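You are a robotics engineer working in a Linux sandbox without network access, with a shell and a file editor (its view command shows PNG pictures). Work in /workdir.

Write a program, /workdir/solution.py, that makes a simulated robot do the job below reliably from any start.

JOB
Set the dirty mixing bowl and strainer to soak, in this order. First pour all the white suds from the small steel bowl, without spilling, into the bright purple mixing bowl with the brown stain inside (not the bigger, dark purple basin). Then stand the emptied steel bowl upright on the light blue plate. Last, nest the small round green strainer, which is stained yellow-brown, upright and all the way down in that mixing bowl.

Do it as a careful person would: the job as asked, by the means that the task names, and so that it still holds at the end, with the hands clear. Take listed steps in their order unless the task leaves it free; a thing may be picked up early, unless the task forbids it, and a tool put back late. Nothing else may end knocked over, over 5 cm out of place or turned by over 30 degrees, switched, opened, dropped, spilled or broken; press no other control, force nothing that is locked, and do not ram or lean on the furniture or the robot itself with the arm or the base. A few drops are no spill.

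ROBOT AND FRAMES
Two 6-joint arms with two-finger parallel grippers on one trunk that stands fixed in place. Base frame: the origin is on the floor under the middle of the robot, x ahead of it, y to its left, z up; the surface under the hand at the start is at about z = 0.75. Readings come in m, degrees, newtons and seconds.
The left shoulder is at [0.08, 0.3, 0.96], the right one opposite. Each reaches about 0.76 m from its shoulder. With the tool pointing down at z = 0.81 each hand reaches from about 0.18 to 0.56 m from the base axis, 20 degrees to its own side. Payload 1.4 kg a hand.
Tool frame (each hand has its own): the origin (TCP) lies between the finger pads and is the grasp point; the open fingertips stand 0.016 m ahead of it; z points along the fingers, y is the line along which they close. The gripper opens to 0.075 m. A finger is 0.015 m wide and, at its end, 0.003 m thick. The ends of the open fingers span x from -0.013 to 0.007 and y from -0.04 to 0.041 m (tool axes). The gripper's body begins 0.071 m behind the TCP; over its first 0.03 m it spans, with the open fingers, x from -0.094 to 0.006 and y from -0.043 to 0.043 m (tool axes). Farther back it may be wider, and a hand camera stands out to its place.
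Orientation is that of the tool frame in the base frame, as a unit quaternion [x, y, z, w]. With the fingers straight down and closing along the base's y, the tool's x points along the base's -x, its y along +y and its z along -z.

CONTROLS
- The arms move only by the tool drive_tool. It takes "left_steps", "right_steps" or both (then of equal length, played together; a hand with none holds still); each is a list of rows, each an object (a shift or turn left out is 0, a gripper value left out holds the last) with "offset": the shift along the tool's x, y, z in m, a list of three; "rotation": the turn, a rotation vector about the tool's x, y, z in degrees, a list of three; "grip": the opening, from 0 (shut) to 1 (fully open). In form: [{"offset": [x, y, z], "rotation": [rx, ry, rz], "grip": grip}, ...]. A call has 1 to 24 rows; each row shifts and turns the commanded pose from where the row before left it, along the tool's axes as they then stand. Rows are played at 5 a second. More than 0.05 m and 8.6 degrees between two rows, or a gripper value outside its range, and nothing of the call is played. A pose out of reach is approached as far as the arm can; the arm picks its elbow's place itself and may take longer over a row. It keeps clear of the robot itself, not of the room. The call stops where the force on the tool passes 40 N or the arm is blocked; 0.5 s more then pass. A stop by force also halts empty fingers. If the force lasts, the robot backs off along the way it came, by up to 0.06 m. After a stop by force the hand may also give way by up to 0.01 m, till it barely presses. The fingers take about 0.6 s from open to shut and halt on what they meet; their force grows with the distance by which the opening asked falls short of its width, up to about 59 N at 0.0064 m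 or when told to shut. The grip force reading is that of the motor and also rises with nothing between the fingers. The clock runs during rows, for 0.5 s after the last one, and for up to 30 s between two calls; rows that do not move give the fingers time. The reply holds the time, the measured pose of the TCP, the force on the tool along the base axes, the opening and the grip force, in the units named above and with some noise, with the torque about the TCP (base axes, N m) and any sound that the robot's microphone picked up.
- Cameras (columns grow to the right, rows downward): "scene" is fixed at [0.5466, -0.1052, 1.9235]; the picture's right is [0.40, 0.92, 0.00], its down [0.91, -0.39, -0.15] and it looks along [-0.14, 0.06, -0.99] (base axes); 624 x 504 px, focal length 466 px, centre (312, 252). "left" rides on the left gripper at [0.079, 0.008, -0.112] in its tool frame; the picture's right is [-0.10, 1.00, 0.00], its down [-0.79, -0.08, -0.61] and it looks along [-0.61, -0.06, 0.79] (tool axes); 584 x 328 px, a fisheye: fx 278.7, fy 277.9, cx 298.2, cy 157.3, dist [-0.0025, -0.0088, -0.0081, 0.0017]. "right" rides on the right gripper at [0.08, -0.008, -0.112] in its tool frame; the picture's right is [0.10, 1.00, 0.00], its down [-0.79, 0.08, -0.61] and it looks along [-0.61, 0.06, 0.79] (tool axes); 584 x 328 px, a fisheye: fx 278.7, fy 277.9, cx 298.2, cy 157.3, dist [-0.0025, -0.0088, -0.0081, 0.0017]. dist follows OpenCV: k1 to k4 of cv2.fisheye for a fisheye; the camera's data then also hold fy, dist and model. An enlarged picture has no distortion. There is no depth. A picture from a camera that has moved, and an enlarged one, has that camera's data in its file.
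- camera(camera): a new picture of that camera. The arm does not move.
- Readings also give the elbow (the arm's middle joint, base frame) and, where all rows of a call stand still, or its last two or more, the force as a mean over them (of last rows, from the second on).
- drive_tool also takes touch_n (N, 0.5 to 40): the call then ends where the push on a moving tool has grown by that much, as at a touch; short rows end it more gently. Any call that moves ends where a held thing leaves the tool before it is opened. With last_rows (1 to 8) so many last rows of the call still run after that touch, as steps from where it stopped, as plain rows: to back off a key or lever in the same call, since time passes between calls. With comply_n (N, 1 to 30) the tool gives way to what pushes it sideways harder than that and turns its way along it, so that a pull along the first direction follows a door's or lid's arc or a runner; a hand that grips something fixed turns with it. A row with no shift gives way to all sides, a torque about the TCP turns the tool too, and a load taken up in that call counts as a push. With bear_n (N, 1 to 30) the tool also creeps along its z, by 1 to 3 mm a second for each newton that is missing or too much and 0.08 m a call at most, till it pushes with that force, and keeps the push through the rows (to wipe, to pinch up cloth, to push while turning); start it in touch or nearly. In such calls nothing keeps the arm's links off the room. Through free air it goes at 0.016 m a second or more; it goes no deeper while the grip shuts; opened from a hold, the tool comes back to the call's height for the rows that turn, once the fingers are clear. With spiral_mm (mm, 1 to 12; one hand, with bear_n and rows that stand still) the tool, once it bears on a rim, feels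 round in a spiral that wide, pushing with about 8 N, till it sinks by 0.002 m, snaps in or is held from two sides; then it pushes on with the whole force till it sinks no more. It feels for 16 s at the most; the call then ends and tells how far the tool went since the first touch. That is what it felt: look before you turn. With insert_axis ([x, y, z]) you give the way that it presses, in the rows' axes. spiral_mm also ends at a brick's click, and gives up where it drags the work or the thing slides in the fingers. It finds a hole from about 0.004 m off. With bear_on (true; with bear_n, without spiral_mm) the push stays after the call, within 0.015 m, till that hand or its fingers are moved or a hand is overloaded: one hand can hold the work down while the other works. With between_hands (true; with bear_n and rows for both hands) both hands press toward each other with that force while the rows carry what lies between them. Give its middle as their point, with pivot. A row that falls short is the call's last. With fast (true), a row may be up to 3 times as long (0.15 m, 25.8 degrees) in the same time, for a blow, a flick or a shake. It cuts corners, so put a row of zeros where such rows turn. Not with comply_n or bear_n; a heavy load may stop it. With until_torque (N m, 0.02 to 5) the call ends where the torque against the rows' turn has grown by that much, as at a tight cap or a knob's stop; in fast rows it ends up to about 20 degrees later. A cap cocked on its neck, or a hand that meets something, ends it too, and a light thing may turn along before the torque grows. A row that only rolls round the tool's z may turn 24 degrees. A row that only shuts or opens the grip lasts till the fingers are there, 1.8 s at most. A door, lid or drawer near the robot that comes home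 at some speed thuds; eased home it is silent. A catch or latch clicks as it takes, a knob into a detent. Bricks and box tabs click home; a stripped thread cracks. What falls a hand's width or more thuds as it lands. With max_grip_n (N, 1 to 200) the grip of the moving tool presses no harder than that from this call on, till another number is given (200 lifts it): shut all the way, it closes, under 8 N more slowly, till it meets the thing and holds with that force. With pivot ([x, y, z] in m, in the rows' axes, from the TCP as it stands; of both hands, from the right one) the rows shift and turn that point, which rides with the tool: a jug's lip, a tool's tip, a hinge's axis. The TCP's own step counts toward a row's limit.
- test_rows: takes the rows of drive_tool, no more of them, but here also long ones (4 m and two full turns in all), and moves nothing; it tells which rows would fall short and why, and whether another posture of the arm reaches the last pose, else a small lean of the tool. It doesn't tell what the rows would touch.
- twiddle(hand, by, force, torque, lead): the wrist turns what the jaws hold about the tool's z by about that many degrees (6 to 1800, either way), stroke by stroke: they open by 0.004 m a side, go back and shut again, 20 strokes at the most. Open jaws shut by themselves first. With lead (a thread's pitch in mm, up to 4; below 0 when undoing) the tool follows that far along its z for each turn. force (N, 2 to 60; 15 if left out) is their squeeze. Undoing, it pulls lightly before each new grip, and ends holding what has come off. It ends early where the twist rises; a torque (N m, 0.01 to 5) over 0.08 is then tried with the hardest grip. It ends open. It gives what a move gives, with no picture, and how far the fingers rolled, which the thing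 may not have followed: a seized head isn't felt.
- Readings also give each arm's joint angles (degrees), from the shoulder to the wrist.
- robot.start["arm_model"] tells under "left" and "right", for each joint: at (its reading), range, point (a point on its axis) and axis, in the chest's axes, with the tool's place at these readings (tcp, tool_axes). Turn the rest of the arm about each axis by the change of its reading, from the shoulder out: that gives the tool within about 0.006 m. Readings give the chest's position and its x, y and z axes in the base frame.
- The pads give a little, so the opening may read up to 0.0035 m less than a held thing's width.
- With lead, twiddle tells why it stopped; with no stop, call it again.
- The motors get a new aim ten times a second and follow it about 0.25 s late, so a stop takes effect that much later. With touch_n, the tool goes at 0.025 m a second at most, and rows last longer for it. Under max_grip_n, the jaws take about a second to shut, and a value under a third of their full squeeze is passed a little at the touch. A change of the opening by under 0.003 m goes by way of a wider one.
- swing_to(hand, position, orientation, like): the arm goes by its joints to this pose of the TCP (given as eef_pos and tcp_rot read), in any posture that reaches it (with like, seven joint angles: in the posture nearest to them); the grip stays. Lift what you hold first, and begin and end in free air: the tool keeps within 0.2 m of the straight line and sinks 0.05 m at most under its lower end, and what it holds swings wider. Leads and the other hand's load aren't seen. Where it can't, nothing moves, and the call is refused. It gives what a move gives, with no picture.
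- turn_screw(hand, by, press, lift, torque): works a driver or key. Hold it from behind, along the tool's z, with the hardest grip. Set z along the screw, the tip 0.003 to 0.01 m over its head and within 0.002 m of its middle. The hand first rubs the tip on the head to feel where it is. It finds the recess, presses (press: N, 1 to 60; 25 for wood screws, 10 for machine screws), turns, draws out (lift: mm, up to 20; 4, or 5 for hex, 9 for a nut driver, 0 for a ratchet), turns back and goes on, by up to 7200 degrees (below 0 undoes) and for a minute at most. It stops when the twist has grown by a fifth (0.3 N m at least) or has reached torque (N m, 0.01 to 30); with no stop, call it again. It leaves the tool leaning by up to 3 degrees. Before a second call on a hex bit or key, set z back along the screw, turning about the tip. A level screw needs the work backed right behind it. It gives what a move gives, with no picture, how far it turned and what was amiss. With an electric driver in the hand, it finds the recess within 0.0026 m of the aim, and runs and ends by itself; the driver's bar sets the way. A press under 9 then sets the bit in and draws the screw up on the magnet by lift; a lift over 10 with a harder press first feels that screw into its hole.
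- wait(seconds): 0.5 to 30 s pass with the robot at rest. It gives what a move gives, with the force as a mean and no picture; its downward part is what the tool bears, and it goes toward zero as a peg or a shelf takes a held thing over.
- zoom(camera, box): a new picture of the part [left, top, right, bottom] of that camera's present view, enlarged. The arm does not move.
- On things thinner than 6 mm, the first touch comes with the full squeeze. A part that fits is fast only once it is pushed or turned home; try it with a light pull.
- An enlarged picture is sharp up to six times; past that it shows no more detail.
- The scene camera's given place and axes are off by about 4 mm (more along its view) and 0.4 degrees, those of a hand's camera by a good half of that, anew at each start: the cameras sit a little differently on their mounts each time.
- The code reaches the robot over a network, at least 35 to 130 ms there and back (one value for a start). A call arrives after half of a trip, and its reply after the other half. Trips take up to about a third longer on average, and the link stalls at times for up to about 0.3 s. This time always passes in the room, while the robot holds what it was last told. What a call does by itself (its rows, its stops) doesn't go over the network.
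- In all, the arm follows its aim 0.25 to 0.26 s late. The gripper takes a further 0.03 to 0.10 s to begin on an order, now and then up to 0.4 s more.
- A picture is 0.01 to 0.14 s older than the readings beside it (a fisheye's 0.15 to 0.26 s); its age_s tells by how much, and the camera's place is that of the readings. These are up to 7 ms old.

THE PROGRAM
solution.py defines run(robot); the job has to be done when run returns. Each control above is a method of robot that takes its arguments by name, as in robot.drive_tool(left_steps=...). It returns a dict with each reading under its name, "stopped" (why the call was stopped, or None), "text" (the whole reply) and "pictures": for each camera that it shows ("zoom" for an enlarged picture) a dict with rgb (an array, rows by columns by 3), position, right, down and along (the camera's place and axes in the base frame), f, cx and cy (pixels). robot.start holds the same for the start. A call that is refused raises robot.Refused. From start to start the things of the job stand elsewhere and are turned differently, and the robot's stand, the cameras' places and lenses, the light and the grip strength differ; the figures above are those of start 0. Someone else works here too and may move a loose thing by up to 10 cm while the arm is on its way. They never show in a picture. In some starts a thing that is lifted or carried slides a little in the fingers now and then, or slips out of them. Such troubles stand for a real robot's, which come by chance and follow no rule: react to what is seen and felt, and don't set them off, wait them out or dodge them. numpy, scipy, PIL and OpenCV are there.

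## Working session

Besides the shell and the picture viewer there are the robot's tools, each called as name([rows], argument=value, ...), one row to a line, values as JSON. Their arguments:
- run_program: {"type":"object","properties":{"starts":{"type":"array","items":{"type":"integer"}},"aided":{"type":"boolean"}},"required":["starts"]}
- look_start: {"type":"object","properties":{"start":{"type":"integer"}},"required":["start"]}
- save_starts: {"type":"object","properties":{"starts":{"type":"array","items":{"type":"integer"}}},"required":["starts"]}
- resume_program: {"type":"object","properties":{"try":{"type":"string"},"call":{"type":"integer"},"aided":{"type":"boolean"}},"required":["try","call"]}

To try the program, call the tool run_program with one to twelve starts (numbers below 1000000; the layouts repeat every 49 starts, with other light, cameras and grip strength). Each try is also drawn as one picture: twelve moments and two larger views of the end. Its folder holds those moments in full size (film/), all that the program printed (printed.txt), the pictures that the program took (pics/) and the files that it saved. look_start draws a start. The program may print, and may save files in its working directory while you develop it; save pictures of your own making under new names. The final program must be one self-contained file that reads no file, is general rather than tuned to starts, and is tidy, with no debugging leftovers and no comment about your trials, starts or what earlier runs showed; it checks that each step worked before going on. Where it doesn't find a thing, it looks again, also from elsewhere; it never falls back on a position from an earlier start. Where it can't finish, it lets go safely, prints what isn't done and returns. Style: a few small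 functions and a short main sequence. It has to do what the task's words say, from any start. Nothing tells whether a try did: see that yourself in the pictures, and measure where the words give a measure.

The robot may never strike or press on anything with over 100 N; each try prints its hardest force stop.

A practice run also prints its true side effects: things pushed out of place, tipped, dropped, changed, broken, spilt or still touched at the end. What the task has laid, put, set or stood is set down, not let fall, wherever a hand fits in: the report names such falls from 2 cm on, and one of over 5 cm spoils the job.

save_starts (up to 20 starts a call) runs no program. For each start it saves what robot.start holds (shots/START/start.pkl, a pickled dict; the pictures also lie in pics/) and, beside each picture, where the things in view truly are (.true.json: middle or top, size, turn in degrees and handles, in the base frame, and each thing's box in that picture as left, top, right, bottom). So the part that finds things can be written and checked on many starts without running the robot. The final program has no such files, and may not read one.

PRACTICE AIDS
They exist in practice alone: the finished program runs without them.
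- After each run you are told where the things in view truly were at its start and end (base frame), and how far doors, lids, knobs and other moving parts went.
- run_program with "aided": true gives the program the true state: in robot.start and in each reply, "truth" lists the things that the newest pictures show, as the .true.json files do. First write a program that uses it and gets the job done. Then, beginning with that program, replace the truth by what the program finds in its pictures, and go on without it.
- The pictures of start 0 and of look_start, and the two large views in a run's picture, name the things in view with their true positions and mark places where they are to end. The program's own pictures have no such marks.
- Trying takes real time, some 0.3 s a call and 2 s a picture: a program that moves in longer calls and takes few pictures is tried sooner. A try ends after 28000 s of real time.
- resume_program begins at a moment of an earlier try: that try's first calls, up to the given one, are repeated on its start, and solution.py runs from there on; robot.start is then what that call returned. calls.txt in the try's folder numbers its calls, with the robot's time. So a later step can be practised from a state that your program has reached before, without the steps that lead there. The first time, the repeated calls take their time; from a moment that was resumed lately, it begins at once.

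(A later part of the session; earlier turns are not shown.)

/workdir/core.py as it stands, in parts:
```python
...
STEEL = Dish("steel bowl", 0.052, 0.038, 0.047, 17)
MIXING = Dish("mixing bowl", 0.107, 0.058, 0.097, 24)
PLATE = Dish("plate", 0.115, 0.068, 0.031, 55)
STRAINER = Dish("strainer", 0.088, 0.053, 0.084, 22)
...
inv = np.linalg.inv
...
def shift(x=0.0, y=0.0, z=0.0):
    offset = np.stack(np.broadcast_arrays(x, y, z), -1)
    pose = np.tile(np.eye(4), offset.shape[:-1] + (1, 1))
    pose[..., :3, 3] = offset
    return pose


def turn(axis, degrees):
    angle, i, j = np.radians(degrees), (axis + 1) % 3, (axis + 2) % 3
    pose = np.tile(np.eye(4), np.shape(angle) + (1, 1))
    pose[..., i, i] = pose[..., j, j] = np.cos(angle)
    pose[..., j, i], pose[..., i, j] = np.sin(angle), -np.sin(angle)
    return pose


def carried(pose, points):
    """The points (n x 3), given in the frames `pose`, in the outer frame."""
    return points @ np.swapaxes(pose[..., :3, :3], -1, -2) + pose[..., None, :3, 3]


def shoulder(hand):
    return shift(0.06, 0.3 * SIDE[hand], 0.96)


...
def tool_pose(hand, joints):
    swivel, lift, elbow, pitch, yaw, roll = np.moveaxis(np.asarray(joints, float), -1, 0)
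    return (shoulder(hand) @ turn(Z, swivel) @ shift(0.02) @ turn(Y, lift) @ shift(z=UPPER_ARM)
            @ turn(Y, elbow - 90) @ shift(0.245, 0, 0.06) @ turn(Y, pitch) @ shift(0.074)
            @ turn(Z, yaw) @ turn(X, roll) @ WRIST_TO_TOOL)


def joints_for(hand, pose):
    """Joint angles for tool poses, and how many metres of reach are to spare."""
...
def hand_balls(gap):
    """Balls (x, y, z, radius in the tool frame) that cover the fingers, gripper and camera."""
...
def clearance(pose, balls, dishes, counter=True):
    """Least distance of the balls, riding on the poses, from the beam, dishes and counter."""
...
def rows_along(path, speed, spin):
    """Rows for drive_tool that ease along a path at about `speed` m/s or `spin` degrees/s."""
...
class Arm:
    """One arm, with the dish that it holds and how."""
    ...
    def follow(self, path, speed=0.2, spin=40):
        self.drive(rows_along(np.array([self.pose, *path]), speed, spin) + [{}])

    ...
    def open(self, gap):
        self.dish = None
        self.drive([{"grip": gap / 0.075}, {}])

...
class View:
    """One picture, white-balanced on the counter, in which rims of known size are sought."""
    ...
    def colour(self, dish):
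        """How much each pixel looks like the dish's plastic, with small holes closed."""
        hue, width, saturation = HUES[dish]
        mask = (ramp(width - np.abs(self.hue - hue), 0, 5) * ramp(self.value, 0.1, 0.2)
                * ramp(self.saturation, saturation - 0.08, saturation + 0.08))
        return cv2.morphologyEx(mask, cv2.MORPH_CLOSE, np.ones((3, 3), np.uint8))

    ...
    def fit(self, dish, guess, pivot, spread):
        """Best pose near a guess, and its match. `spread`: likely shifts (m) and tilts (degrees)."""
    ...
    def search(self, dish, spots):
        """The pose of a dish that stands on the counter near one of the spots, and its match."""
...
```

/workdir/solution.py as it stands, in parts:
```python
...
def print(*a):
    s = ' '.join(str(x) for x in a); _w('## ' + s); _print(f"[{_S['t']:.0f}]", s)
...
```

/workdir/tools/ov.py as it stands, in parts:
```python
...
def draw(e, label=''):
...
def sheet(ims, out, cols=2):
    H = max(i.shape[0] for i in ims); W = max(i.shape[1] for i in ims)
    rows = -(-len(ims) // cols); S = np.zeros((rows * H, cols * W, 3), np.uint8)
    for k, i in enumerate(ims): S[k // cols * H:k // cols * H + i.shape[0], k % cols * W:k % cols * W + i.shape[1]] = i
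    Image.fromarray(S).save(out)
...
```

View /workdir/view/a.png

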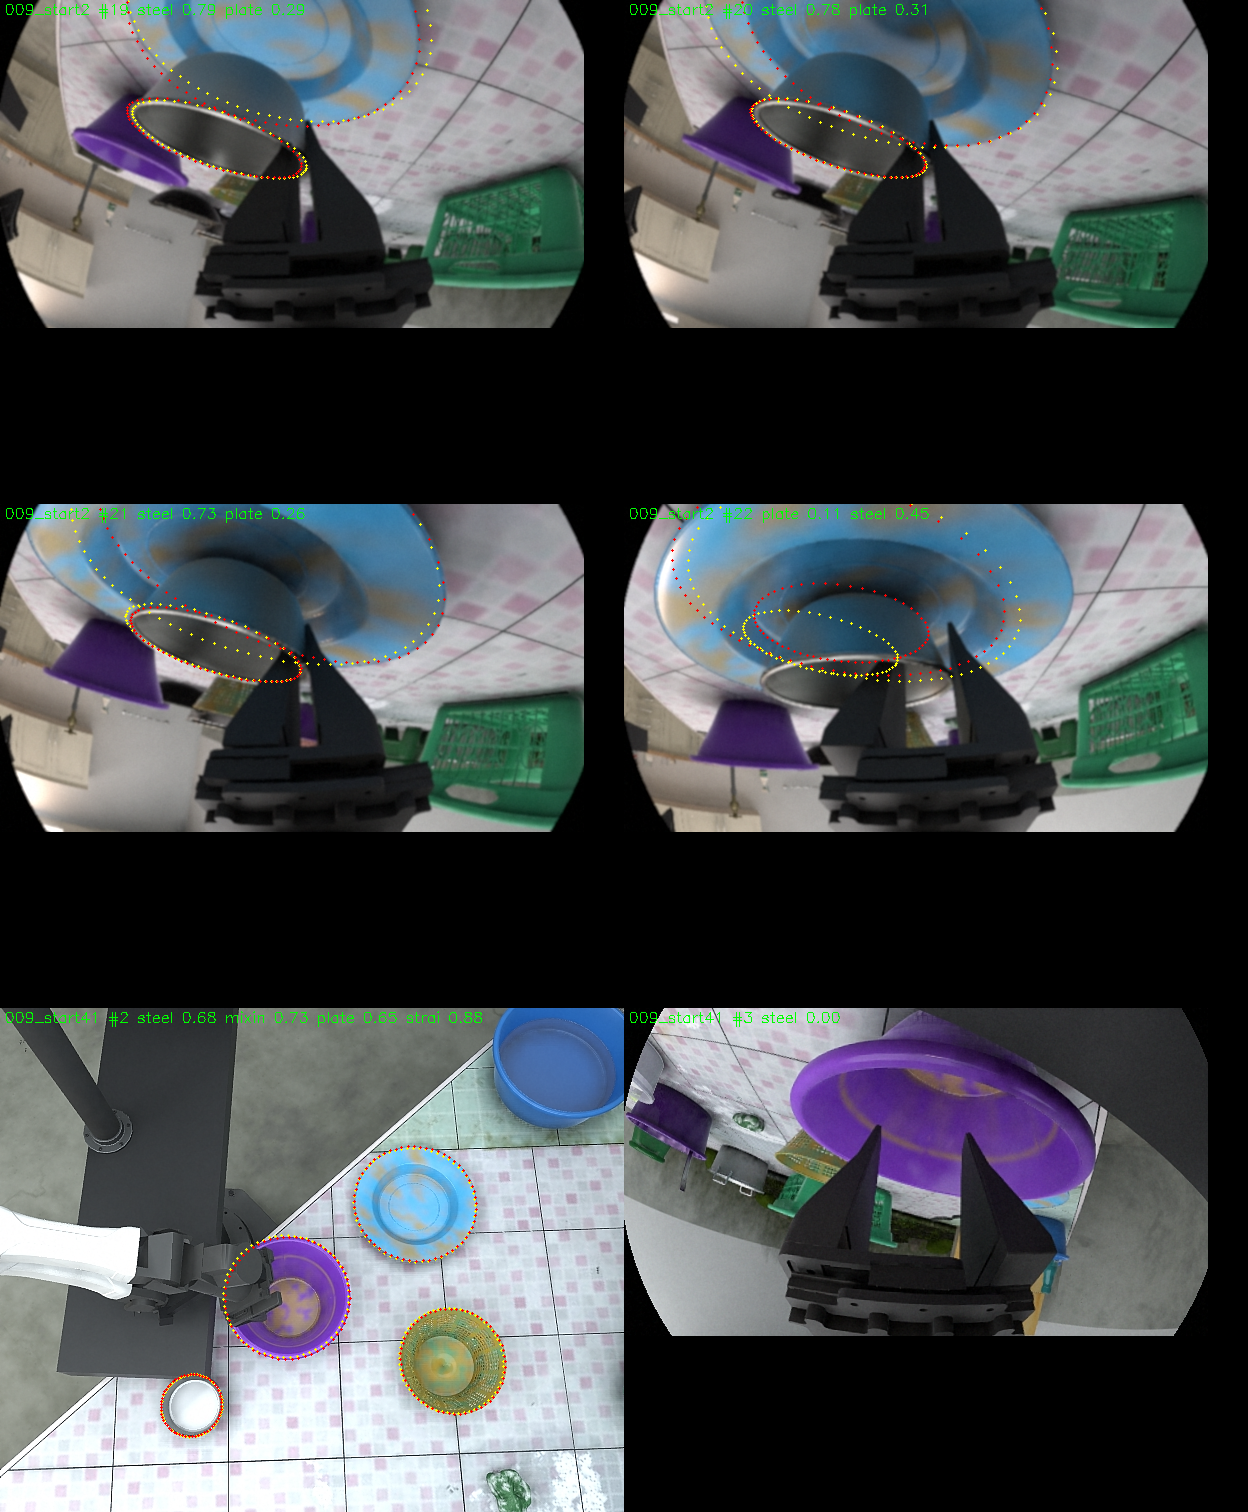

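```bash
cd /workdir; head -c 3000 runs/009_start41/calls.txt; echo; ls runs/009_start41
```

```text
1 1.7 s drive_tool
2 2.5 s drive_tool
3 3.2 s drive_tool
4 4.0 s drive_tool
5 4.0 s camera
6 6.2 s drive_tool
7 6.9 s drive_tool
8 7.0 s camera
9 8.1 s camera

calls.txt
film
film.png
log.pkl
pics
printed.txt
solution.py
trace.txt
```

```bash
cd /workdir; cat > tools/mk.py <<'EOF'
import sys, pickle, numpy as np, cv2, glob
sys.path.insert(0, '/workdir'); sys.path.insert(0, '/workdir/tools')
import core as c, ov
name = sys.argv[1]; ims = []
for run in sys.argv[2:]:
    L = pickle.load(open(f'/workdir/runs/{run}/log.pkl', 'rb'))
    E = [e for e in L if any(f['dish'] == name and 'search' not in f['who'] for f in e['fits'])]
    for e in E[1:2]:
        v = c.View(e['pic']); m = v.colour(ov.D[name])
        ims += [ov.draw(e, run), np.dstack([m * 255] * 3).astype(np.uint8)]
ov.sheet([cv2.resize(i, None, fx=0.7, fy=0.7, interpolation=cv2.INTER_AREA) for i in ims], '/workdir/view/a.png', 4)
EOF
python3 tools/mk.py plate 009_start{1,2,3,4,5,6,7,9,10,11}
cat > exp/p41.py <<'EOF'

def run(robot):
    r = robot.test_rows(right_steps=[{"offset": [0.0, 0, -0.01]}] * 3); print(r["text"])
    arm = Arm(robot, "right"); print(arm.pose, robot.start["text"])
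    for d in ([0, 0, 0.05], [0.03, 0, 0.05], [0.05, 0, 0.02]):
        rows = rows_along(np.array([arm.pose, shift(*d) @ arm.pose]), 0.08, 40)
        print(d, robot.test_rows(right_steps=rows)["text"])
    rows = rows_along(np.array([arm.pose, shift(0, 0, 0.05) @ arm.pose]), 0.08, 40)
    r = robot.drive_tool(right_steps=rows); print(r["text"], r["stopped"])
    r = robot.drive_tool(right_steps=rows); print(r["text"], r["stopped"])
EOF
cat core.py exp/p41.py > solution.py
```

```text
(no output)
```

View /workdir/view/a.png

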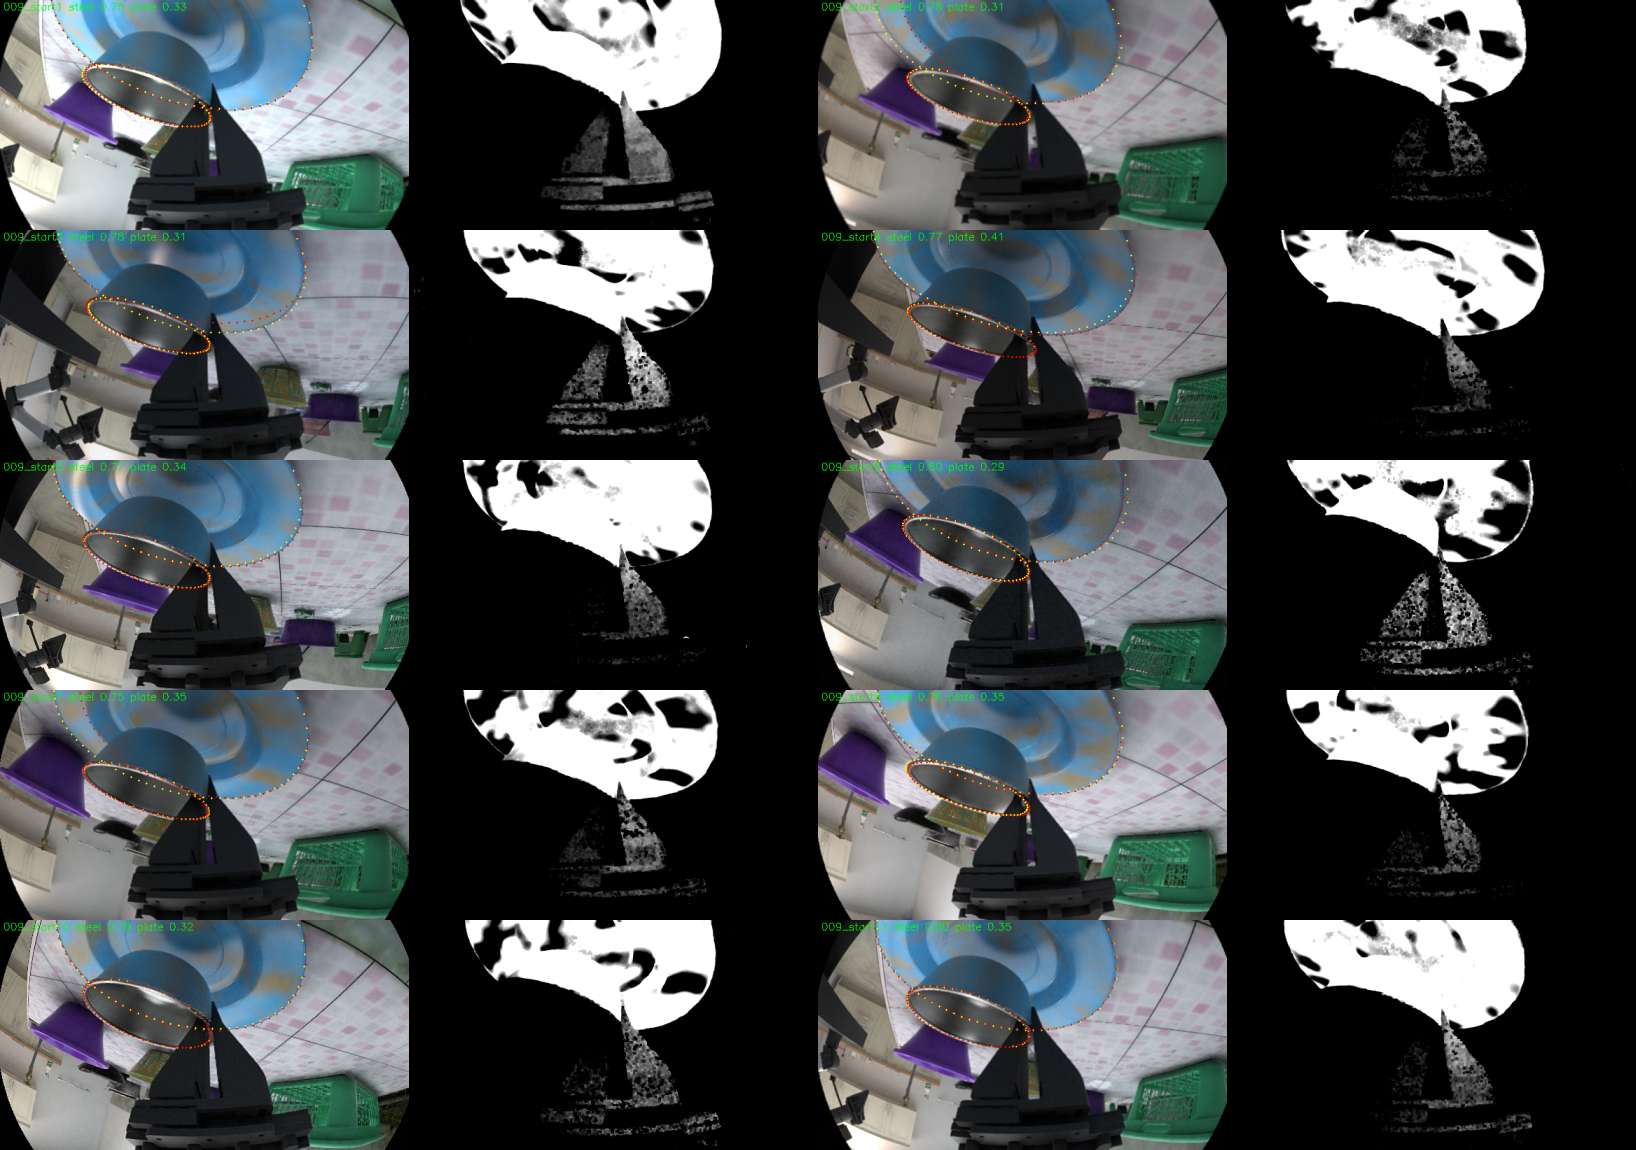

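run_program(starts=[41], aided=true)

```text
start 41: the program ran to its end; ended at 2 s after 6 calls; force stops 0; side effects: none; picture: runs/010_start41/film.png
truly, at the start (base frame, m): sauce bowl middle [0.135, -0.476, 0.774], turned -122.0 degrees; mixing bowl middle [0.292, -0.292, 0.799], turned 144.0 degrees; deep plate middle [0.522, -0.088, 0.765], turned -33.0 degrees; deep strainer middle [0.573, -0.389, 0.792], turned -135.0 degrees; purple bowl top [0.292, -0.292, 0.754], turned 144.0 degrees
truly, at the end (base frame, m): sauce bowl middle [0.135, -0.476, 0.774], turned -122.0 degrees; mixing bowl middle [0.292, -0.292, 0.799], turned 144.0 degrees; deep plate middle [0.522, -0.088, 0.765], turned -33.0 degrees; deep strainer middle [0.573, -0.389, 0.792], turned -135.0 degrees; purple bowl top [0.292, -0.292, 0.754], turned 144.0 degrees
n: [-0.0001, 0.0001, 0.9599]
chest axes: [[1.0, 0.0, 0.0], [0.0, 1.0, -0.0001], [0.0, 0.0001, 1.0]]
[0, 0, 0.05] right hand would fall short: row 1, 2, 3, 4, 5, 6 (row 1: the arm would meet the robot's body; short by 0.005 m and 0.0 degrees; no clear posture reaches the last pose from here; it does with the tool turned by [-3.0, 14.0, -2.0] degrees about the base axes)
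[0.03, 0, 0.05] right hand would fall short: row 1, 2, 3, 4, 5, 6, 7 (row 1: the arm would meet the robot's body; short by 0.004 m and 0.0 degrees; another posture of the arm reaches the last pose)
[0.05, 0, 0.02] every row is in reach
clock: 1.0
left_eef_pos: [0.2465, 0.3128, 0.876]
left_tcp_rot: [0.123, 0.931, 0.05, 0.34]
left_ft_force: [0.6, -0.7, -0.1]
left_wrist_torque: [0.0, 0.03, 0.01]
left_finger_gap: 0.0752
left_gripper_force: 0.0
left_joint angles: [0.0, -51.1, 0.0, 163.8, 27.1, 90.5, -15.2]
left_elbow: [-0.1261, 0.3, 1.1259]
right_eef_pos: [0.2402, -0.3126, 0.8731]
right_tcp_rot: [-0.122, 0.935, -0.044, 0.33]
right_ft_force: [-0.2, -1.0, -1.9]
right_wrist_torque: [0.01, -0.07, -0.03]
right_finger_gap: 0.0752
right_gripper_force: 0.1
right_joint angles: [-0.4, -51.8, 0.0, 163.9, 28.9, 89.9, -15.2]
right_elbow: [-0.127, -0.2991, 1.1231]
right hand out of reach, approached as far as the arm can: row 1 (row 1: the arm would meet the robot's body; short by 0.005 m and 0.0 degrees)
right joints allow a turn about the tool's z of: [0.0, -70.0]
chest position: [-0.0001, 0.0001, 0.9599]
chest axes: [[1.0, 0.0, 0.0], [0.0, 1.0, -0.0001], [0.0, 0.0001, 1.0]] None
clock: 1.7
left_eef_pos: [0.2465, 0.3128, 0.876]
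left_tcp_rot: [0.123, 0.931, 0.05, 0.34]
left_ft_force: [-0.6, -0.1, 0.9]
left_wrist_torque: [-0.02, 0.02, -0.03]
left_finger_gap: 0.0752
left_gripper_force: 0.1
left_joint angles: [0.0, -51.1, 0.0, 163.8, 27.1, 90.5, -15.2]
left_elbow: [-0.1261, 0.3, 1.1259]
right_eef_pos: [0.2402, -0.3126, 0.8731]
right_tcp_rot: [-0.122, 0.935, -0.044, 0.33]
right_ft_force: [1.0, -0.8, -1.0]
right_wrist_torque: [0.0, -0.01, 0.02]
right_finger_gap: 0.0752
right_gripper_force: 0.1
right_joint angles: [-0.4, -51.8, 0.0, 163.9, 28.9, 89.9, -15.1]
right_elbow: [-0.127, -0.2991, 1.1231]
right hand out of reach, approached as far as the arm can: row 1 (row 1: the arm would meet the robot's body; short by 0.005 m and 0.0 degrees)
right joints allow a turn about the tool's z of: [0.0, -70.0]
chest position: [-0.0001, 0.0001, 0.9599]
chest axes: [[1.0, 0.0, 0.0], [0.0, 1.0, -0.0001], [0.0, 0.0001, 1.0]] None
```

```bash
cd /workdir; for r in 008_start16 009_start3 009_start11; do echo $r; grep -B9 -A1 "has been moved" runs/$r/trace.txt | grep -v "search \(steel\|mixing\|plate\)" | cut -c1-200; done; echo; for r in runs/00[89]*; do echo -n "$r: "; grep check_hold $r/trace.txt | sed -E 's/.*check_hold (s[a-z]+)( bowl)? ([0-9.]+) .*tcp r=(.*) z=(.*)/\4,\5/' | tr '\n' ' '; echo; done
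python3 - <<'EOF'
import pickle, numpy as np
np.set_printoptions(precision=2, suppress=True)
P=np.array([pickle.load(open(f'/workdir/shots/{s}/start.pkl','rb'))['pictures']['scene']['position'] for s in range(49)])
print(P.min(0),P.max(0),P.mean(0),P.std(0))
EOF
```

```text
008_start16
 49   86.6     nest_strainer/survey/note/search strainer 0.94 [0.504 0.461]
 50   89.1 nest_strainer/take/open l n=2 p=[0.256 0.299 1.004] q=[ -1 -55 139  46   1   0] g=0.0454 F=1 
 51   92.4 nest_strainer/take l n=14 p=[0.424 0.532 0.909] q=[ 41  31  83  50 -21  -4] g=0.0454 F=5 str=[0.462, 0.507, 0.792]/0 
 52   92.4 nest_strainer/take/check_unmoved camera str=[0.462, 0.508, 0.792]/0
 52   92.4     nest_strainer/take/check_unmoved/note/search strainer 0.78 [0.465 0.5  ]
 52   92.4 ## nest_strainer: the strainer has been moved
 53   94.6 back_off/open l n=2 p=[0.424 0.532 0.909] q=[ 41  31  83  50 -21  -4] g=0.0454 F=5 str=[0.437, 0.533, 0.792]/0 
009_start3
 60  104.4     nest_strainer/survey/note/search strainer 0.95 [ 0.717 -0.03 ]
 61  106.8 nest_strainer/take/open l n=2 p=[0.259 0.301 1.009] q=[  1 -56 140  45  -1   1] g=0.0449 F=2 
 62  111.4 nest_strainer/take l n=20 p=[0.601 0.02  0.899] q=[-27  44  76  18  13 -88] g=0.0449 F=6 str=[0.683, 0.021, 0.792]/0 
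 63  111.4 nest_strainer/take/check_unmoved camera str=[0.683, 0.022, 0.792]/0
 63  111.4     nest_strainer/take/check_unmoved/note/search strainer 0.73 [0.686 0.019]
 63  111.4 ## nest_strainer: the strainer has been moved
 64  113.7 back_off/open l n=2 p=[0.601 0.02  0.899] q=[-27  44  76  18  13 -88] g=0.0449 F=5 str=[0.667, 0.045, 0.792]/0 
009_start11
 67  108.7     nest_strainer/survey/note/search strainer 0.95 [ 0.7   -0.018]
 68  111.0 nest_strainer/take/open r n=2 p=[ 0.257 -0.299  1.009] q=[  0 -55 139  46   0   0] g=0.0449 F=2 
 69  115.4 nest_strainer/take r n=19 p=[ 0.614 -0.1    0.905] q=[15 49 61 36  4 61] g=0.0449 F=7 str=[0.71, -0.08, 0.792]/0 
 70  115.4     nest_strainer/take/check_unmoved/note/search strainer 0.76 [ 0.721 -0.081]
 70  115.4 ## nest_strainer: the strainer has been moved
 71  117.6 back_off/open r n=2 p=[ 0.614 -0.1    0.905] q=[15 49 60 36  4 61] g=0.0449 F=6 str=[0.713, -0.091, 0.792]/0 

runs/008_start0: 45,-8 49,-5 51,-4 51,1 47,-0 51,1 50,-5 50,-3 52,-2 52,-1 83,0 83,-1 82,-0 82,-1 82,0 83,2 
runs/008_start16: 48,-9 48,-9 47,-11 44,-11 43,-11 46,-10 47,-9 47,-9 82,1 80,0 82,1 82,2 83,2 82,1 
runs/008_start8: 47,-9 52,-7 51,-8 53,-5 52,-5 54,-5 47,-7 51,-7  52   89.3 stand_on_plate/set_down/check_hold camera steel=[0.573, 0.344, 0.81]/1 52,-4 51,-6 85,-1 85,-1 85,-0 85,-0 86,0 85,-1 
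runs/009_start1: 50,-5 49,-5 47,-6 50,-3 49,-3 48,-5 48,-8 49,-9 49,-8 50,-8 85,-1 83,-2 85,-0 85,-0 86,-0 85,-1 
runs/009_start10: 46,-10 47,-9 49,-9 50,-6 48,-6 50,-7 49,-5 49,-7 49,-6 49,-6 83,1 83,-1 84,2 83,2 84,3 84,1 
runs/009_start11: 45,-11 44,-10 46,-10 50,-7 50,-5 51,-7 49,-7 51,-4 51,-4 51,-4 83,-3 83,-3 84,-2 83,-3 83,-3 84,-3 
runs/009_start12: 49,-5 50,-4 50,-3 50,-3 54,1 51,-2 50,-3 51,-2  64  107.3 nest_strainer/take/check_hold camera str=[0.785, 0.035, 0.859]/38 84,8 84,7 84,8 84,8 84,8 86,8 
runs/009_start2: 50,-7 50,-7 51,-7 46,-8 46,-7 50,-6 49,-5 51,-5 52,-6 53,-4 85,2 83,1 83,2 84,3 84,3 85,3 
runs/009_start3: 50,-6 50,-5 50,-3 50,-4 48,-3 51,-2 51,-7 51,-5 52,-6 50,-6 85,-2 84,-3 84,-2 84,-2 84,-1 85,-2 
runs/009_start4: 49,-8 48,-9 49,-8 47,-8 49,-6 50,-8 44,-10 45,-9 45,-9 45,-8 84,1 83,-0 84,2 85,1 85,1 85,1 
runs/009_start41: 
runs/009_start5: 46,-8 48,-7 48,-7 48,-6 49,-3 50,-4 50,-9 52,-8 51,-9 51,-8 86,2 86,2 87,3 87,3 87,4 87,3 
runs/009_start6: 45,-9 48,-7 48,-7 49,-5 49,-3 49,-2 49,-3 48,-5 47,-6 47,-5 84,-2 82,-4 82,-3 82,-2 82,-3 83,-4 
runs/009_start7: 47,-11 51,-10 54,-8 54,-8 52,-8 53,-9 48,-11 50,-11 51,-11  59   97.6 stand_on_plate/set_down/check_hold camera steel=[0.552, 0.259, 0.779]/4 51,-11 84,-3 84,-3 83,-2 84,-1 84,-2 85,-1 
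runs/009_start9: 49,-7 50,-6 49,-7 50,-5 51,-3 51,-5 51,-7 52,-7 50,-7 52,-5 85,1  78  125.2 nest_strainer/take/check_hold camera str=[0.736, 0.025, 0.921]/17 84,0 87,7 87,7 87,7 88,6 
[ 0.18 -0.53  1.83] [0.99 0.69 2.32] [0.5  0.01 1.97] [0.19 0.25 0.14]
```

```bash
cd /workdir; cat > exp/p41.py <<'EOF'

import pickle
def run(robot):
    arm = Arm(robot, "right")
    arm.follow([tool_pose("right", [-30, -10, 105, 60, 0, 0])])
    rnd = np.random.default_rng(1); out = []
    q = rnd.uniform([-110, -70, 60, -60, -70, -110], [70, 70, 175, 88, 70, 110], size=(60000, 6))
    P = tool_pose("right", q); c = clearance(P, hand_balls(0.075), {}, False)
    ok = (c > -0.005) & (c < 0.06) & (P[:, 2, 2] < -0.3) & (P[:, 2, 3] > 0.77) & (P[:, 2, 3] < 0.95) & (P[:, 0, 3] > 0.05)
    q0 = joints_for("right", arm.pose)[0]
    for qq, p, cc in list(zip(q[ok], P[ok], c[ok]))[:400]:
        path = tool_pose("right", np.linspace(q0, qq, 9))
        rows = [{"offset": s[:3, 3].tolist(), "rotation": Rotation.from_matrix(s[:3, :3]).as_rotvec(degrees=True).tolist()} for s in inv(path[:-1]) @ path[1:]]
        out.append((qq, cc, robot.test_rows(right_steps=rows)["text"]))
    pickle.dump(out, open("probe.pkl", "wb"))
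EOF
cat core.py exp/p41.py > solution.py
```

```text
(no output)
```

run_program(starts=[0], aided=true)

```text
start 0: the program ran to its end; ended at 19 s after 401 calls; force stops 0; side effects: none; picture: runs/011_start0/film.png
truly, at the start (base frame, m): sauce bowl middle [0.506, -0.24, 0.773], turned -48.0 degrees; mixing bowl middle [0.459, -0.01, 0.799], turned 101.0 degrees; deep plate middle [0.387, 0.318, 0.765], turned 80.0 degrees; deep strainer middle [0.726, -0.035, 0.792], turned 109.0 degrees; purple bowl top [0.459, -0.01, 0.754], turned 101.0 degrees; rinsing basin middle [0.425, 0.655, 0.803], turned -90.0 degrees
truly, at the end (base frame, m): sauce bowl middle [0.506, -0.24, 0.773], turned -48.0 degrees; mixing bowl middle [0.459, -0.01, 0.799], turned 101.0 degrees; deep plate middle [0.387, 0.318, 0.765], turned 80.0 degrees; deep strainer middle [0.726, -0.035, 0.792], turned 109.0 degrees; purple bowl top [0.459, -0.01, 0.754], turned 101.0 degrees; rinsing basin middle [0.425, 0.655, 0.803], turned -90.0 degrees
```

```bash
cd /workdir; python3 - <<'EOF'
import pickle, numpy as np, re, core as c
np.set_printoptions(precision=3, suppress=True, linewidth=200)
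O=pickle.load(open('runs/011_start0/probe.pkl','rb'))
import collections
print(collections.Counter(re.sub(r'[-\d.]+','N',t)[:150] for q,cc,t in O).most_common(8))
R=[]
for q,cc,t in O:
    m=re.search(r'short: row ([\d, ]+)',t); bad=bool(m and '8' in m.group(1))
    P=c.tool_pose('right',q); B=c.hand_balls(0.075)
    d=np.array([c.clearance(P,b[None],{},False) for b in B]); R.append((cc,bad,np.argmin(d),'body' in t,q,P[:3,3]))
for lo in np.arange(-0.005,0.06,0.005):
    r=[x for x in R if lo<=x[0]<lo+0.005]; print(f'{lo:.3f}',len(r),sum(x[1] for x in r), collections.Counter((int(x[2]),x[1]) for x in r))
for x in sorted([x for x in R if x[1]],key=lambda x:-x[0])[:10]: print(x)
P=c.tool_pose('right',[-0.4,-51.8,163.9,28.9,0,-15]); print(c.clearance(P,c.hand_balls(.075),{},False), P[:3,3])
EOF
```

```text
[('every row is in reach', 357), ("right hand would fall short: row N (row N: the arm would meet the robot's body; short by N m and N degrees; no clear posture reaches the last pose fro", 19), ("right hand would fall short: row N, N, N (row N: the arm would meet the robot's body; short by N m and N degrees; no clear posture reaches the last po", 13), ("right hand would fall short: row N, N (row N: the arm would meet the robot's body; short by N m and N degrees; no clear posture reaches the last pose ", 8), ("right hand would fall short: row N, N, N, N (row N: the arm would meet the robot's body; short by N m and N degrees; no clear posture reaches the last", 2), ("right hand would fall short: row N, N, N (row N: the arm would meet the robot's body; short by N m and N degrees; another posture of the arm reaches t", 1)]
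-0.005 32 7 Counter({(8, True): 4, (0, False): 3, (1, False): 3, (6, False): 3, (8, False): 3, (23, False): 3, (13, False): 2, (14, False): 2, (0, True): 1, (21, False): 1, (10, False): 1, (15, True): 1, (12, True): 1, (19, False): 1, (7, False): 1, (18, False): 1, (20, False): 1})
0.000 52 6 Counter({(23, False): 16, (8, False): 6, (7, False): 5, (13, False): 4, (21, False): 4, (5, False): 3, (23, True): 3, (0, True): 3, (9, False): 2, (19, False): 2, (1, False): 1, (4, False): 1, (18, False): 1, (0, False): 1})
0.005 43 9 Counter({(23, False): 5, (21, False): 5, (13, False): 4, (8, False): 3, (15, False): 3, (23, True): 2, (5, False): 2, (16, False): 2, (18, False): 2, (0, False): 2, (8, True): 2, (2, True): 1, (7, True): 1, (1, False): 1, (5, True): 1, (2, False): 1, (0, True): 1, (3, False): 1, (14, False): 1, (7, False): 1, (4, False): 1, (13, True): 1})
0.010 34 7 Counter({(23, False): 9, (0, True): 4, (21, False): 4, (8, False): 4, (5, False): 2, (10, False): 2, (0, False): 2, (13, False): 1, (8, True): 1, (7, False): 1, (23, True): 1, (19, False): 1, (18, True): 1, (2, False): 1})
0.015 41 5 Counter({(23, False): 12, (21, False): 4, (0, False): 4, (8, False): 4, (7, False): 3, (23, True): 3, (13, False): 2, (5, False): 2, (15, False): 2, (1, True): 1, (14, False): 1, (19, False): 1, (1, False): 1, (8, True): 1})
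0.020 32 5 Counter({(23, False): 6, (21, False): 5, (8, False): 5, (8, True): 4, (0, False): 3, (7, False): 2, (15, False): 2, (9, False): 1, (13, False): 1, (0, True): 1, (17, False): 1, (12, False): 1})
0.025 39 2 Counter({(23, False): 13, (0, False): 6, (5, False): 4, (21, False): 4, (13, False): 3, (7, False): 2, (8, True): 1, (11, False): 1, (23, True): 1, (12, False): 1, (6, False): 1, (15, False): 1, (4, False): 1})
0.030 25 2 Counter({(23, False): 10, (0, False): 4, (21, False): 3, (8, False): 2, (5, False): 2, (13, False): 1, (18, False): 1, (5, True): 1, (15, True): 1})
0.035 21 0 Counter({(0, False): 6, (23, False): 4, (8, False): 4, (4, False): 2, (5, False): 2, (15, False): 2, (21, False): 1})
0.040 22 0 Counter({(23, False): 6, (13, False): 4, (21, False): 3, (0, False): 2, (5, False): 2, (8, False): 2, (19, False): 1, (12, False): 1, (7, False): 1})
0.045 17 0 Counter({(23, False): 5, (21, False): 4, (8, False): 2, (5, False): 2, (3, False): 1, (0, False): 1, (14, False): 1, (13, False): 1})
0.050 22 0 Counter({(23, False): 8, (21, False): 4, (8, False): 3, (5, False): 2, (7, False): 1, (0, False): 1, (14, False): 1, (1, False): 1, (19, False): 1})
0.055 20 0 Counter({(23, False): 6, (5, False): 4, (21, False): 4, (8, False): 2, (0, False): 2, (13, False): 1, (12, False): 1})
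(np.float64(0.03468351685856501), True, np.int64(15), True, array([-50.77 , -34.712, 151.671,  66.768,  39.448,  75.762]), array([ 0.226, -0.284,  0.945]))
(np.float64(0.03332582988505563), True, np.int64(5), True, array([ 19.683,  -5.368, 142.087,  47.732, -43.482,  19.549]), array([ 0.236, -0.347,  0.885]))
(np.float64(0.02956008468374597), True, np.int64(8), True, array([ 35.768, -68.929, 143.107,  79.748,   7.693,   2.482]), array([ 0.093, -0.246,  0.946]))
(np.float64(0.027608001569173583), True, np.int64(23), True, array([  7.369, -64.471, 157.998,  39.885, -16.966,  -7.371]), array([ 0.234, -0.332,  0.928]))
(np.float64(0.023415572812318576), True, np.int64(0), True, array([-12.458, -65.033, 145.877,  79.753,  27.619, -61.802]), array([ 0.14 , -0.274,  0.937]))
(np.float64(0.022698658392584593), True, np.int64(8), True, array([-77.905, -50.394, 146.415,  70.158,  43.551, -31.713]), array([ 0.173, -0.358,  0.949]))
(np.float64(0.021619099732977744), True, np.int64(8), True, array([ 65.162, -51.422, 147.083,  84.011, -40.824,  90.885]), array([ 0.156, -0.272,  0.932]))
(np.float64(0.02122158140631849), True, np.int64(8), True, array([-95.105,  -1.84 , 142.444,  61.755,  65.797, -45.982]), array([ 0.187, -0.432,  0.926]))
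(np.float64(0.020794119575042215), True, np.int64(8), True, array([-28.438, -61.498, 143.139,  86.581,  15.549,  -3.103]), array([ 0.104, -0.275,  0.942]))
(np.float64(0.01925871788953242), True, np.int64(23), True, array([ 30.185, -56.517, 158.49 ,  22.131,  -9.683,  13.831]), array([ 0.265, -0.201,  0.944]))
-0.004891640735823662 [ 0.24  -0.313  0.873]
```

```bash
cd /workdir; python3 - <<'EOF'
import pickle, numpy as np, re, core as c
np.set_printoptions(precision=3, suppress=True, linewidth=200)
O=pickle.load(open('runs/011_start0/probe.pkl','rb'))
B=c.hand_balls(0.075); R=[]
for q,cc,t in O:
    m=re.search(r'short: row ([\d, ]+)',t); bad=bool(m and '8' in m.group(1))
    P=c.tool_pose('right',q); pts=c.carried(P,B[:,:3])
    S=c.shoulder('right')@c.turn(c.Z,q[0])@c.shift(0.02)
    a=S[:3,3]; e=(S@c.turn(c.Y,q[1])@c.shift(z=.264))[:3,3]
    t_=np.clip((pts-a)@(e-a)/.264**2,0,1); du=np.linalg.norm(pts-a-t_[:,None]*(e-a),axis=1)-B[:,3]
    ds=np.linalg.norm(pts-[0.06,-.3,0.94],axis=1)-B[:,3]
    R.append((bad,cc,du.min(),du.argmin(),ds.min(),ds.argmin(),*q))
R=np.array(R)
print(R[R[:,0]==1][np.argsort(R[R[:,0]==1][:,2])])
G=R[R[:,0]==0]; print(G[np.argsort(G[:,2])][:25])
EOF
```

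```text
[[   1.       0.009   -0.017   23.      -0.002   23.     -56.677  -48.741  153.727   52.351  -32.133   12.637]
 [   1.       0.006   -0.016   16.       0.002   11.     -22.788  -16.243  154.645   81.681   14.087   21.978]
 [   1.       0.001   -0.016   23.      -0.001    4.      55.975  -31.54   153.466   86.345  -21.556    4.007]
 [   1.      -0.001   -0.015   23.       0.05    10.      -8.138  -45.193  147.773   77.693   -0.279    3.96 ]
 [   1.       0.011   -0.008    5.      -0.       2.      31.247  -68.278  145.567   87.797    9.471  -64.045]
 [   1.      -0.004   -0.007   23.       0.011   10.    -106.526    6.828  143.31    86.16    23.189   -6.872]
 [   1.       0.012   -0.006   23.      -0.001   23.      24.271  -52.246  152.73    63.025  -45.104   27.929]
 [   1.       0.023   -0.005   23.       0.026   23.     -77.905  -50.394  146.415   70.158   43.551  -31.713]
 [   1.       0.021   -0.004   23.       0.025   10.     -28.438  -61.498  143.139   86.581   15.549   -3.103]
 [   1.       0.03    -0.002   23.       0.053   10.      35.768  -68.929  143.107   79.748    7.693    2.482]
 [   1.       0.013    0.006    2.       0.007    2.      63.708  -48.769  145.628   86.046   -9.162  -14.031]
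 [   1.       0.028    0.007   23.       0.012   23.       7.369  -64.471  157.998   39.885  -16.966   -7.371]
 [   1.       0.008    0.01    14.       0.037   14.    -106.162  -57.493  148.357   70.186    8.418   69.21 ]
 [   1.       0.005    0.011   17.       0.02     2.    -102.673  -68.191  147.604   87.865   11.841  -48.552]
 [   1.      -0.001    0.012   23.       0.047   23.     -75.562  -58.583  158.351   67.47    52.715   -6.18 ]
 [   1.       0.013    0.016   23.       0.027   23.       2.224  -62.02   159.419   32.621   35.111  -11.499]
 [   1.      -0.001    0.017    4.       0.017    1.      65.093  -13.354  145.976   80.837   -0.954  -23.162]
 [   1.      -0.       0.02    14.       0.044   14.     -55.967  -56.68   149.572   65.658   -6.61    90.355]
 [   1.       0.021    0.02    23.       0.037   23.     -95.105   -1.84   142.444   61.755   65.797  -45.982]
 [   1.       0.018    0.021   23.       0.076   13.      -0.57   -41.033  141.554   69.212   24.557    6.676]
 [   1.       0.022    0.021   13.       0.037   13.      65.162  -51.422  147.083   84.011  -40.824   90.885]
 [   1.       0.014    0.022   13.       0.047   13.      -6.004  -47.226  143.269   74.544   -5.597   81.066]
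 [   1.       0.012    0.024    5.       0.047    5.      64.489  -59.489  148.155   64.017   -1.3    -68.779]
 [   1.       0.004    0.024   23.       0.021   23.     -23.166  -58.327  163.94    29.773  -37.023   -3.229]
 [   1.       0.001    0.025   23.       0.047    8.      57.684  -25.45   142.565   77.845   -2.725   20.424]
 [   1.       0.007    0.025   23.       0.034   23.     -32.503   -8.999  147.586   51.238   64.155  -39.974]
 [   1.       0.033    0.028   23.       0.051   23.      19.683   -5.368  142.087   47.732  -43.482   19.549]
 [   1.       0.006    0.028   23.       0.062   23.      35.479   -6.971  137.768   59.8    -37.958   23.078]
 [   1.       0.023    0.028    5.       0.043    4.     -12.458  -65.033  145.877   79.753   27.619  -61.802]
 [   1.       0.005    0.031   23.       0.051   23.       5.581   -5.806  146.847   39.525   14.548   10.55 ]
 [   1.      -0.003    0.031   23.       0.047   23.      37.748  -36.831  152.128   35.078   42.216  -21.781]
 [   1.       0.016    0.033    7.       0.053    7.       2.512  -65.113  153.581   58.727    6.474 -104.341]
 [   1.       0.035    0.033   15.       0.045   15.     -50.77   -34.712  151.671   66.768   39.448   75.762]
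 [   1.       0.014    0.036    7.       0.046    7.      17.86   -12.328  150.103   68.546  -41.991  -78.019]
 [   1.       0.006    0.037   23.       0.047   23.     -46.195  -43.209  157.256   29.304   61.074  -19.722]
 [   1.       0.019    0.043   23.       0.057   23.      14.101  -53.806  159.103   22.256    6.546   14.74 ]
 [   1.       0.019    0.045   23.       0.061   23.      30.185  -56.517  158.49    22.131   -9.683   13.831]
 [   1.       0.017    0.047   23.       0.062   23.       0.713  -35.414  153.167   29.936  -19.86    22.639]
 [   1.       0.002    0.055   23.       0.059   23.      37.053  -59.551  164.959   25.261    2.306   26.593]
 [   1.       0.       0.071   23.       0.109   23.       4.676   46.134  120.983   72.454   49.329  -30.754]
 [   1.      -0.003    0.076   23.       0.1     23.     -91.11    18.979  135.152   50.128    6.538   22.45 ]
 [   1.       0.002    0.093   23.       0.141   23.     -70.893   59.728  116.342   65.027    4.599   11.135]
 [   1.       0.007    0.123   15.       0.137   15.     -79.582   16.875  128.833   60.769   -5.777   97.412]]
[[  0.      0.003   0.027  21.      0.055  21.    -64.823 -69.492 170.041  37.306  58.288  46.987]
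 [  0.     -0.003   0.035  23.      0.073   5.     17.431 -24.081 155.196  56.642 -59.937 -16.851]
 [  0.     -0.004   0.036  23.      0.061  23.     20.531 -46.922 165.547  45.689 -65.132 -20.118]
 [  0.      0.024   0.036  13.      0.057  13.    -38.639 -66.163 147.689  64.215 -14.235  44.709]
 [  0.      0.045   0.039  23.      0.057  23.     13.36  -40.381 153.288  30.124 -35.395 -15.571]
 [  0.      0.002   0.041   5.      0.078   4.    -80.934 -12.896 139.021  87.844  39.119 -75.538]
 [  0.     -0.      0.042   5.      0.057   5.     59.498 -11.008 146.17   65.147 -34.455 -39.925]
 [  0.      0.039   0.046  23.      0.074  23.     -9.206  -3.979 136.408  53.185 -63.12   18.315]
 [  0.      0.016   0.047  23.      0.121   0.    -49.501  20.537 119.474  87.532 -34.211  11.33 ]
 [  0.      0.009   0.048  14.      0.059  14.    -53.41   -9.707 149.363  67.607  45.052  49.913]
 [  0.     -0.002   0.048  14.      0.062  14.     63.299 -64.928 156.244  58.637 -37.185 103.425]
 [  0.      0.013   0.049  15.      0.066  15.     19.714  -7.686 143.007  69.413  37.243  72.404]
 [  0.      0.031   0.052   5.      0.08    6.    -36.448   0.673 134.844  80.484 -26.859 -47.138]
 [  0.      0.018   0.056  15.      0.069  15.     20.046  -1.123 143.1    72.823  45.84   55.238]
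 [  0.      0.009   0.056  23.      0.083  23.     10.537  -9.938 143.031  43.483  31.848  16.189]
 [  0.      0.006   0.056  23.      0.098  13.     37.645  -7.039 138.386  64.297  44.61   14.915]
 [  0.      0.03    0.056  23.      0.076  23.     10.638 -14.842 141.312  41.768  46.567 -26.573]
 [  0.      0.01    0.058  23.      0.064  23.     16.065 -61.959 164.598  31.268 -42.88  -33.5  ]
 [  0.      0.004   0.059  23.      0.072  23.     36.653 -48.419 158.346  22.667 -39.747  22.77 ]
 [  0.      0.011   0.059  21.      0.087  21.     29.727 -68.938 165.546  27.094  46.043 -56.742]
 [  0.      0.036   0.06   23.      0.092  23.     -2.916 -37.642 137.38   70.109 -16.314  37.951]
 [  0.      0.003   0.06   14.      0.085  11.    -36.846  18.286 131.504  82.125  16.518  68.678]
 [  0.      0.004   0.061  23.      0.128  23.    -28.362  35.816 119.821  84.858  40.292 -35.894]
 [  0.     -0.001   0.061  23.      0.132  23.    -16.878  12.19  123.795  68.914 -27.18    0.26 ]
 [  0.      0.014   0.062   1.      0.072   0.     33.442  13.9   127.108  81.997  -4.286 -52.714]]
```

```bash
cd /workdir; cat > tools/sd.py <<'EOF'
"""set-down estimates against truth"""
import sys, pickle, glob, numpy as np
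sys.path.insert(0, '/workdir'); sys.path.insert(0, '/workdir/tools')
import core as c
from core import *
np.set_printoptions(precision=0, suppress=True, linewidth=200)
TN = {STEEL: 'sauce bowl', MIXING: 'mixing bowl', PLATE: 'deep plate', STRAINER: 'deep strainer'}
def cases(pat, dish, base):
    for run in sorted(glob.glob(f'/workdir/runs/{pat}/log.pkl')):
        L = pickle.load(open(run, 'rb'))
        for i, e in enumerate(L[:-1]):
            n = L[i + 1]
            if 'set_down/check_unmoved' in e['who'] and len(n['fits']) == 2 and n['fits'][0]['dish'] == dish.name and 'check_hold' in n['who']:
                H = []
                for h in L[i + 1:]:
                    if 'check_hold' not in h['who'] or len(h['fits']) < 2: break
                    H.append(h)
                yield run.split('/')[-2], e, H
def true_rel(e, dish, base): return np.array(e['truth'][TN[dish]][0]) - e['truth'][TN[base]][0]
def mid(P, dish): return (P @ shift(z=-dish.height / 2))[:3, 3]
if __name__ == '__main__':
  for dish, base in ((STEEL, PLATE), (STRAINER, MIXING)):
    for run, e, H in cases(sys.argv[1], dish, base):
        v = View(e['pic']); held = H[0]['fits'][0]['pose']; b = [f for f in e['fits'] if f['dish'] == base.name][0]
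        P, m = v.fit(dish, held, held[:3, 3], np.array([.012, .012, .002, 1.5, 1.5]))
        t = true_rel(H[0], dish, base)
        o = f"{run:13s} base {b['match']:.2f} blind {1000*(mid(held, dish) - mid(b['pose'], base) - t)} scene {m:.2f} {1000*(mid(P, dish) - mid(b['pose'], base) - t)} hand"
        for h in H:
            f, g = h['fits']; o += f" {1000*(mid(np.linalg.inv(g['pose']) @ f['pose'], dish) + [0, 0, base.height / 2] - true_rel(h, dish, base))}"
        print(o)
EOF
python3 tools/sd.py '00[89]*'
```

```text
008_start0    base 0.62 blind [ 1.  3. -3.] scene 0.72 [-2.  1. -4.] hand [-2. -4. -3.] [-5. -6. -4.] [-5. -6. -4.]
008_start16   base 0.38 blind [-16.  12.  -1.] scene 0.76 [-2.  4. -2.] hand [  0. -10.  11.] [ -4. -11.   9.] [ 3. -5.  5.]
008_start8    base 0.43 blind [ 0.  3. -0.] scene 0.73 [ 2.  0. -1.] hand [ 2. -7. -2.] [ 1. -8. -1.] [ 4. -7. -2.]
009_start1    base 0.63 blind [-8.  1. -5.] scene 0.80 [ 1.  2. -4.] hand [-13.   0.   2.] [-5. -4. -1.] [-14.  -0.  15.]
009_start10   base 0.42 blind [-10.   8.  -2.] scene 0.74 [-0. -0. -2.] hand [-5. -5. -2.] [-0. -7. -2.] [ 1. -7. -3.]
009_start11   base 0.60 blind [-8. -3. -3.] scene 0.74 [-3.  1. -4.] hand [-4. -7. -2.] [-1. -9. -3.] [ -0. -11.  -3.]
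009_start12   base 0.56 blind [  9.  -0. -15.] scene 0.76 [ -2.   3. -15.] hand [10. -9. -4.] [ 8. -7. -4.] [ 7. -8. -4.]
009_start2    base 0.59 blind [ -6. -11.  -3.] scene 0.62 [-1. -2. -3.] hand [-11.  -6.  -1.] [-12.   0.  18.] [-16.  -1.  27.]
009_start3    base 0.63 blind [-2. -5. -6.] scene 0.80 [ 3.  2. -5.] hand [-5. -4. -2.] [-10.  -1.   2.] [-7. -2.  3.]
009_start4    base 0.62 blind [21. -2. -0.] scene 0.76 [-0.  1. -0.] hand [0. 2. 1.] [ 2. -1.  0.] [ 2. -0. -0.]
009_start5    base 0.59 blind [ -6. -19.  -7.] scene 0.76 [-1.  1. -7.] hand [ 1. -7. -3.] [ 0. -7. -3.] [-2. -7. -2.]
009_start6    base 0.44 blind [-8. 11. -1.] scene 0.62 [-0.  1. -1.] hand [-22.  -1.   3.] [-6.  2.  3.] [ 1. -2. -0.]
009_start7    base 0.59 blind [ 1. -1. -1.] scene 0.82 [ 0.  2. -1.] hand [-2. -4. -1.] [-9. -2. 17.] [-13.  -0.  12.]
009_start9    base 0.59 blind [  1. -12.  -4.] scene 0.84 [-3.  0. -5.] hand [-2. -4.  0.] [-1. -4. -0.] [ 1. -6. -1.]
008_start0    base 0.54 blind [7. 9. 5.] scene 0.85 [2. 0. 4.] hand [-3.  1.  8.] [-6.  3. 16.] [-1. -1.  3.] [ 0. -3.  2.]
008_start16   base 0.49 blind [-2. 12. -0.] scene 0.88 [0. 1. 1.] hand [-8.  5.  5.] [-1.  1.  5.] [-3.  3.  1.] [-1.  2. -0.]
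008_start8    base 0.56 blind [ 6. 11. 18.] scene 0.86 [-2. 10. 16.] hand [-7.  2. 12.] [-4.  1. 12.] [-4.  0. -0.] [-2. -2.  1.]
009_start1    base 0.39 blind [-8. -3.  0.] scene 0.83 [-1. -0.  1.] hand [-4. -4.  4.] [-2. -0.  7.] [-5.  2.  0.] [-3.  3.  1.]
009_start10   base 0.38 blind [-17.   2.   6.] scene 0.81 [-3.  5.  6.] hand [-8. -1. 10.] [-6. -2. 12.] [-2.  1.  2.] [-2.  1.  4.]
009_start11   base 0.37 blind [-15.   7.   2.] scene 0.84 [-0.  1.  2.] hand [-5.  5.  5.] [-5.  3.  9.] [-8.  3.  1.] [-7.  1.  0.]
009_start12   base 0.49 blind [ -6.   6. -17.] scene 0.90 [ -2.   1. -15.] hand [ 0.  2. -1.] [-2. -2. 12.] [-4. -2.  2.] [-2. -1.  1.]
009_start2    base 0.42 blind [ -6. -15.   5.] scene 0.70 [3. 0. 4.] hand [-6.  0.  4.] [1. 0. 2.] [-6.  1. -1.] [-1.  2.  3.]
009_start3    base 0.52 blind [-4. -0. -2.] scene 0.91 [ 1.  0. -2.] hand [-2.  3.  6.] [-1.  1.  8.] [-1.  2.  1.] [-0.  1.  2.]
009_start4    base 0.56 blind [ 23.   4. -16.] scene 0.90 [  3.   2. -16.] hand [11.  2. -4.] [1. 1. 7.] [-0. -0.  2.] [-0.  2.  4.]
009_start5    base 0.53 blind [ -2.  -6. -14.] scene 0.83 [ -1.  -0. -11.] hand [-1.  3.  3.] [ 1. -0.  5.] [-1.  0.  2.] [1. 1. 2.]
009_start6    base 0.39 blind [ -4. -10.  16.] scene 0.66 [ 5.  5. 17.] hand [-9.  0. 14.] [-6.  2. 18.] [-0.  2.  2.] [1. 1. 2.]
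009_start7    base 0.49 blind [-2. 13.  1.] scene 0.85 [1. 2. 1.] hand [-3.  6.  1.] [-4.  3.  6.] [-8.  1. -0.] [-7.  1. -1.]
009_start9    base 0.49 blind [ 6. -1. -8.] scene 0.90 [-2. -1. -7.] hand [4. 0. 1.] [-0.  2.  9.] [-2.  1.  1.] [0. 1. 3.]
```

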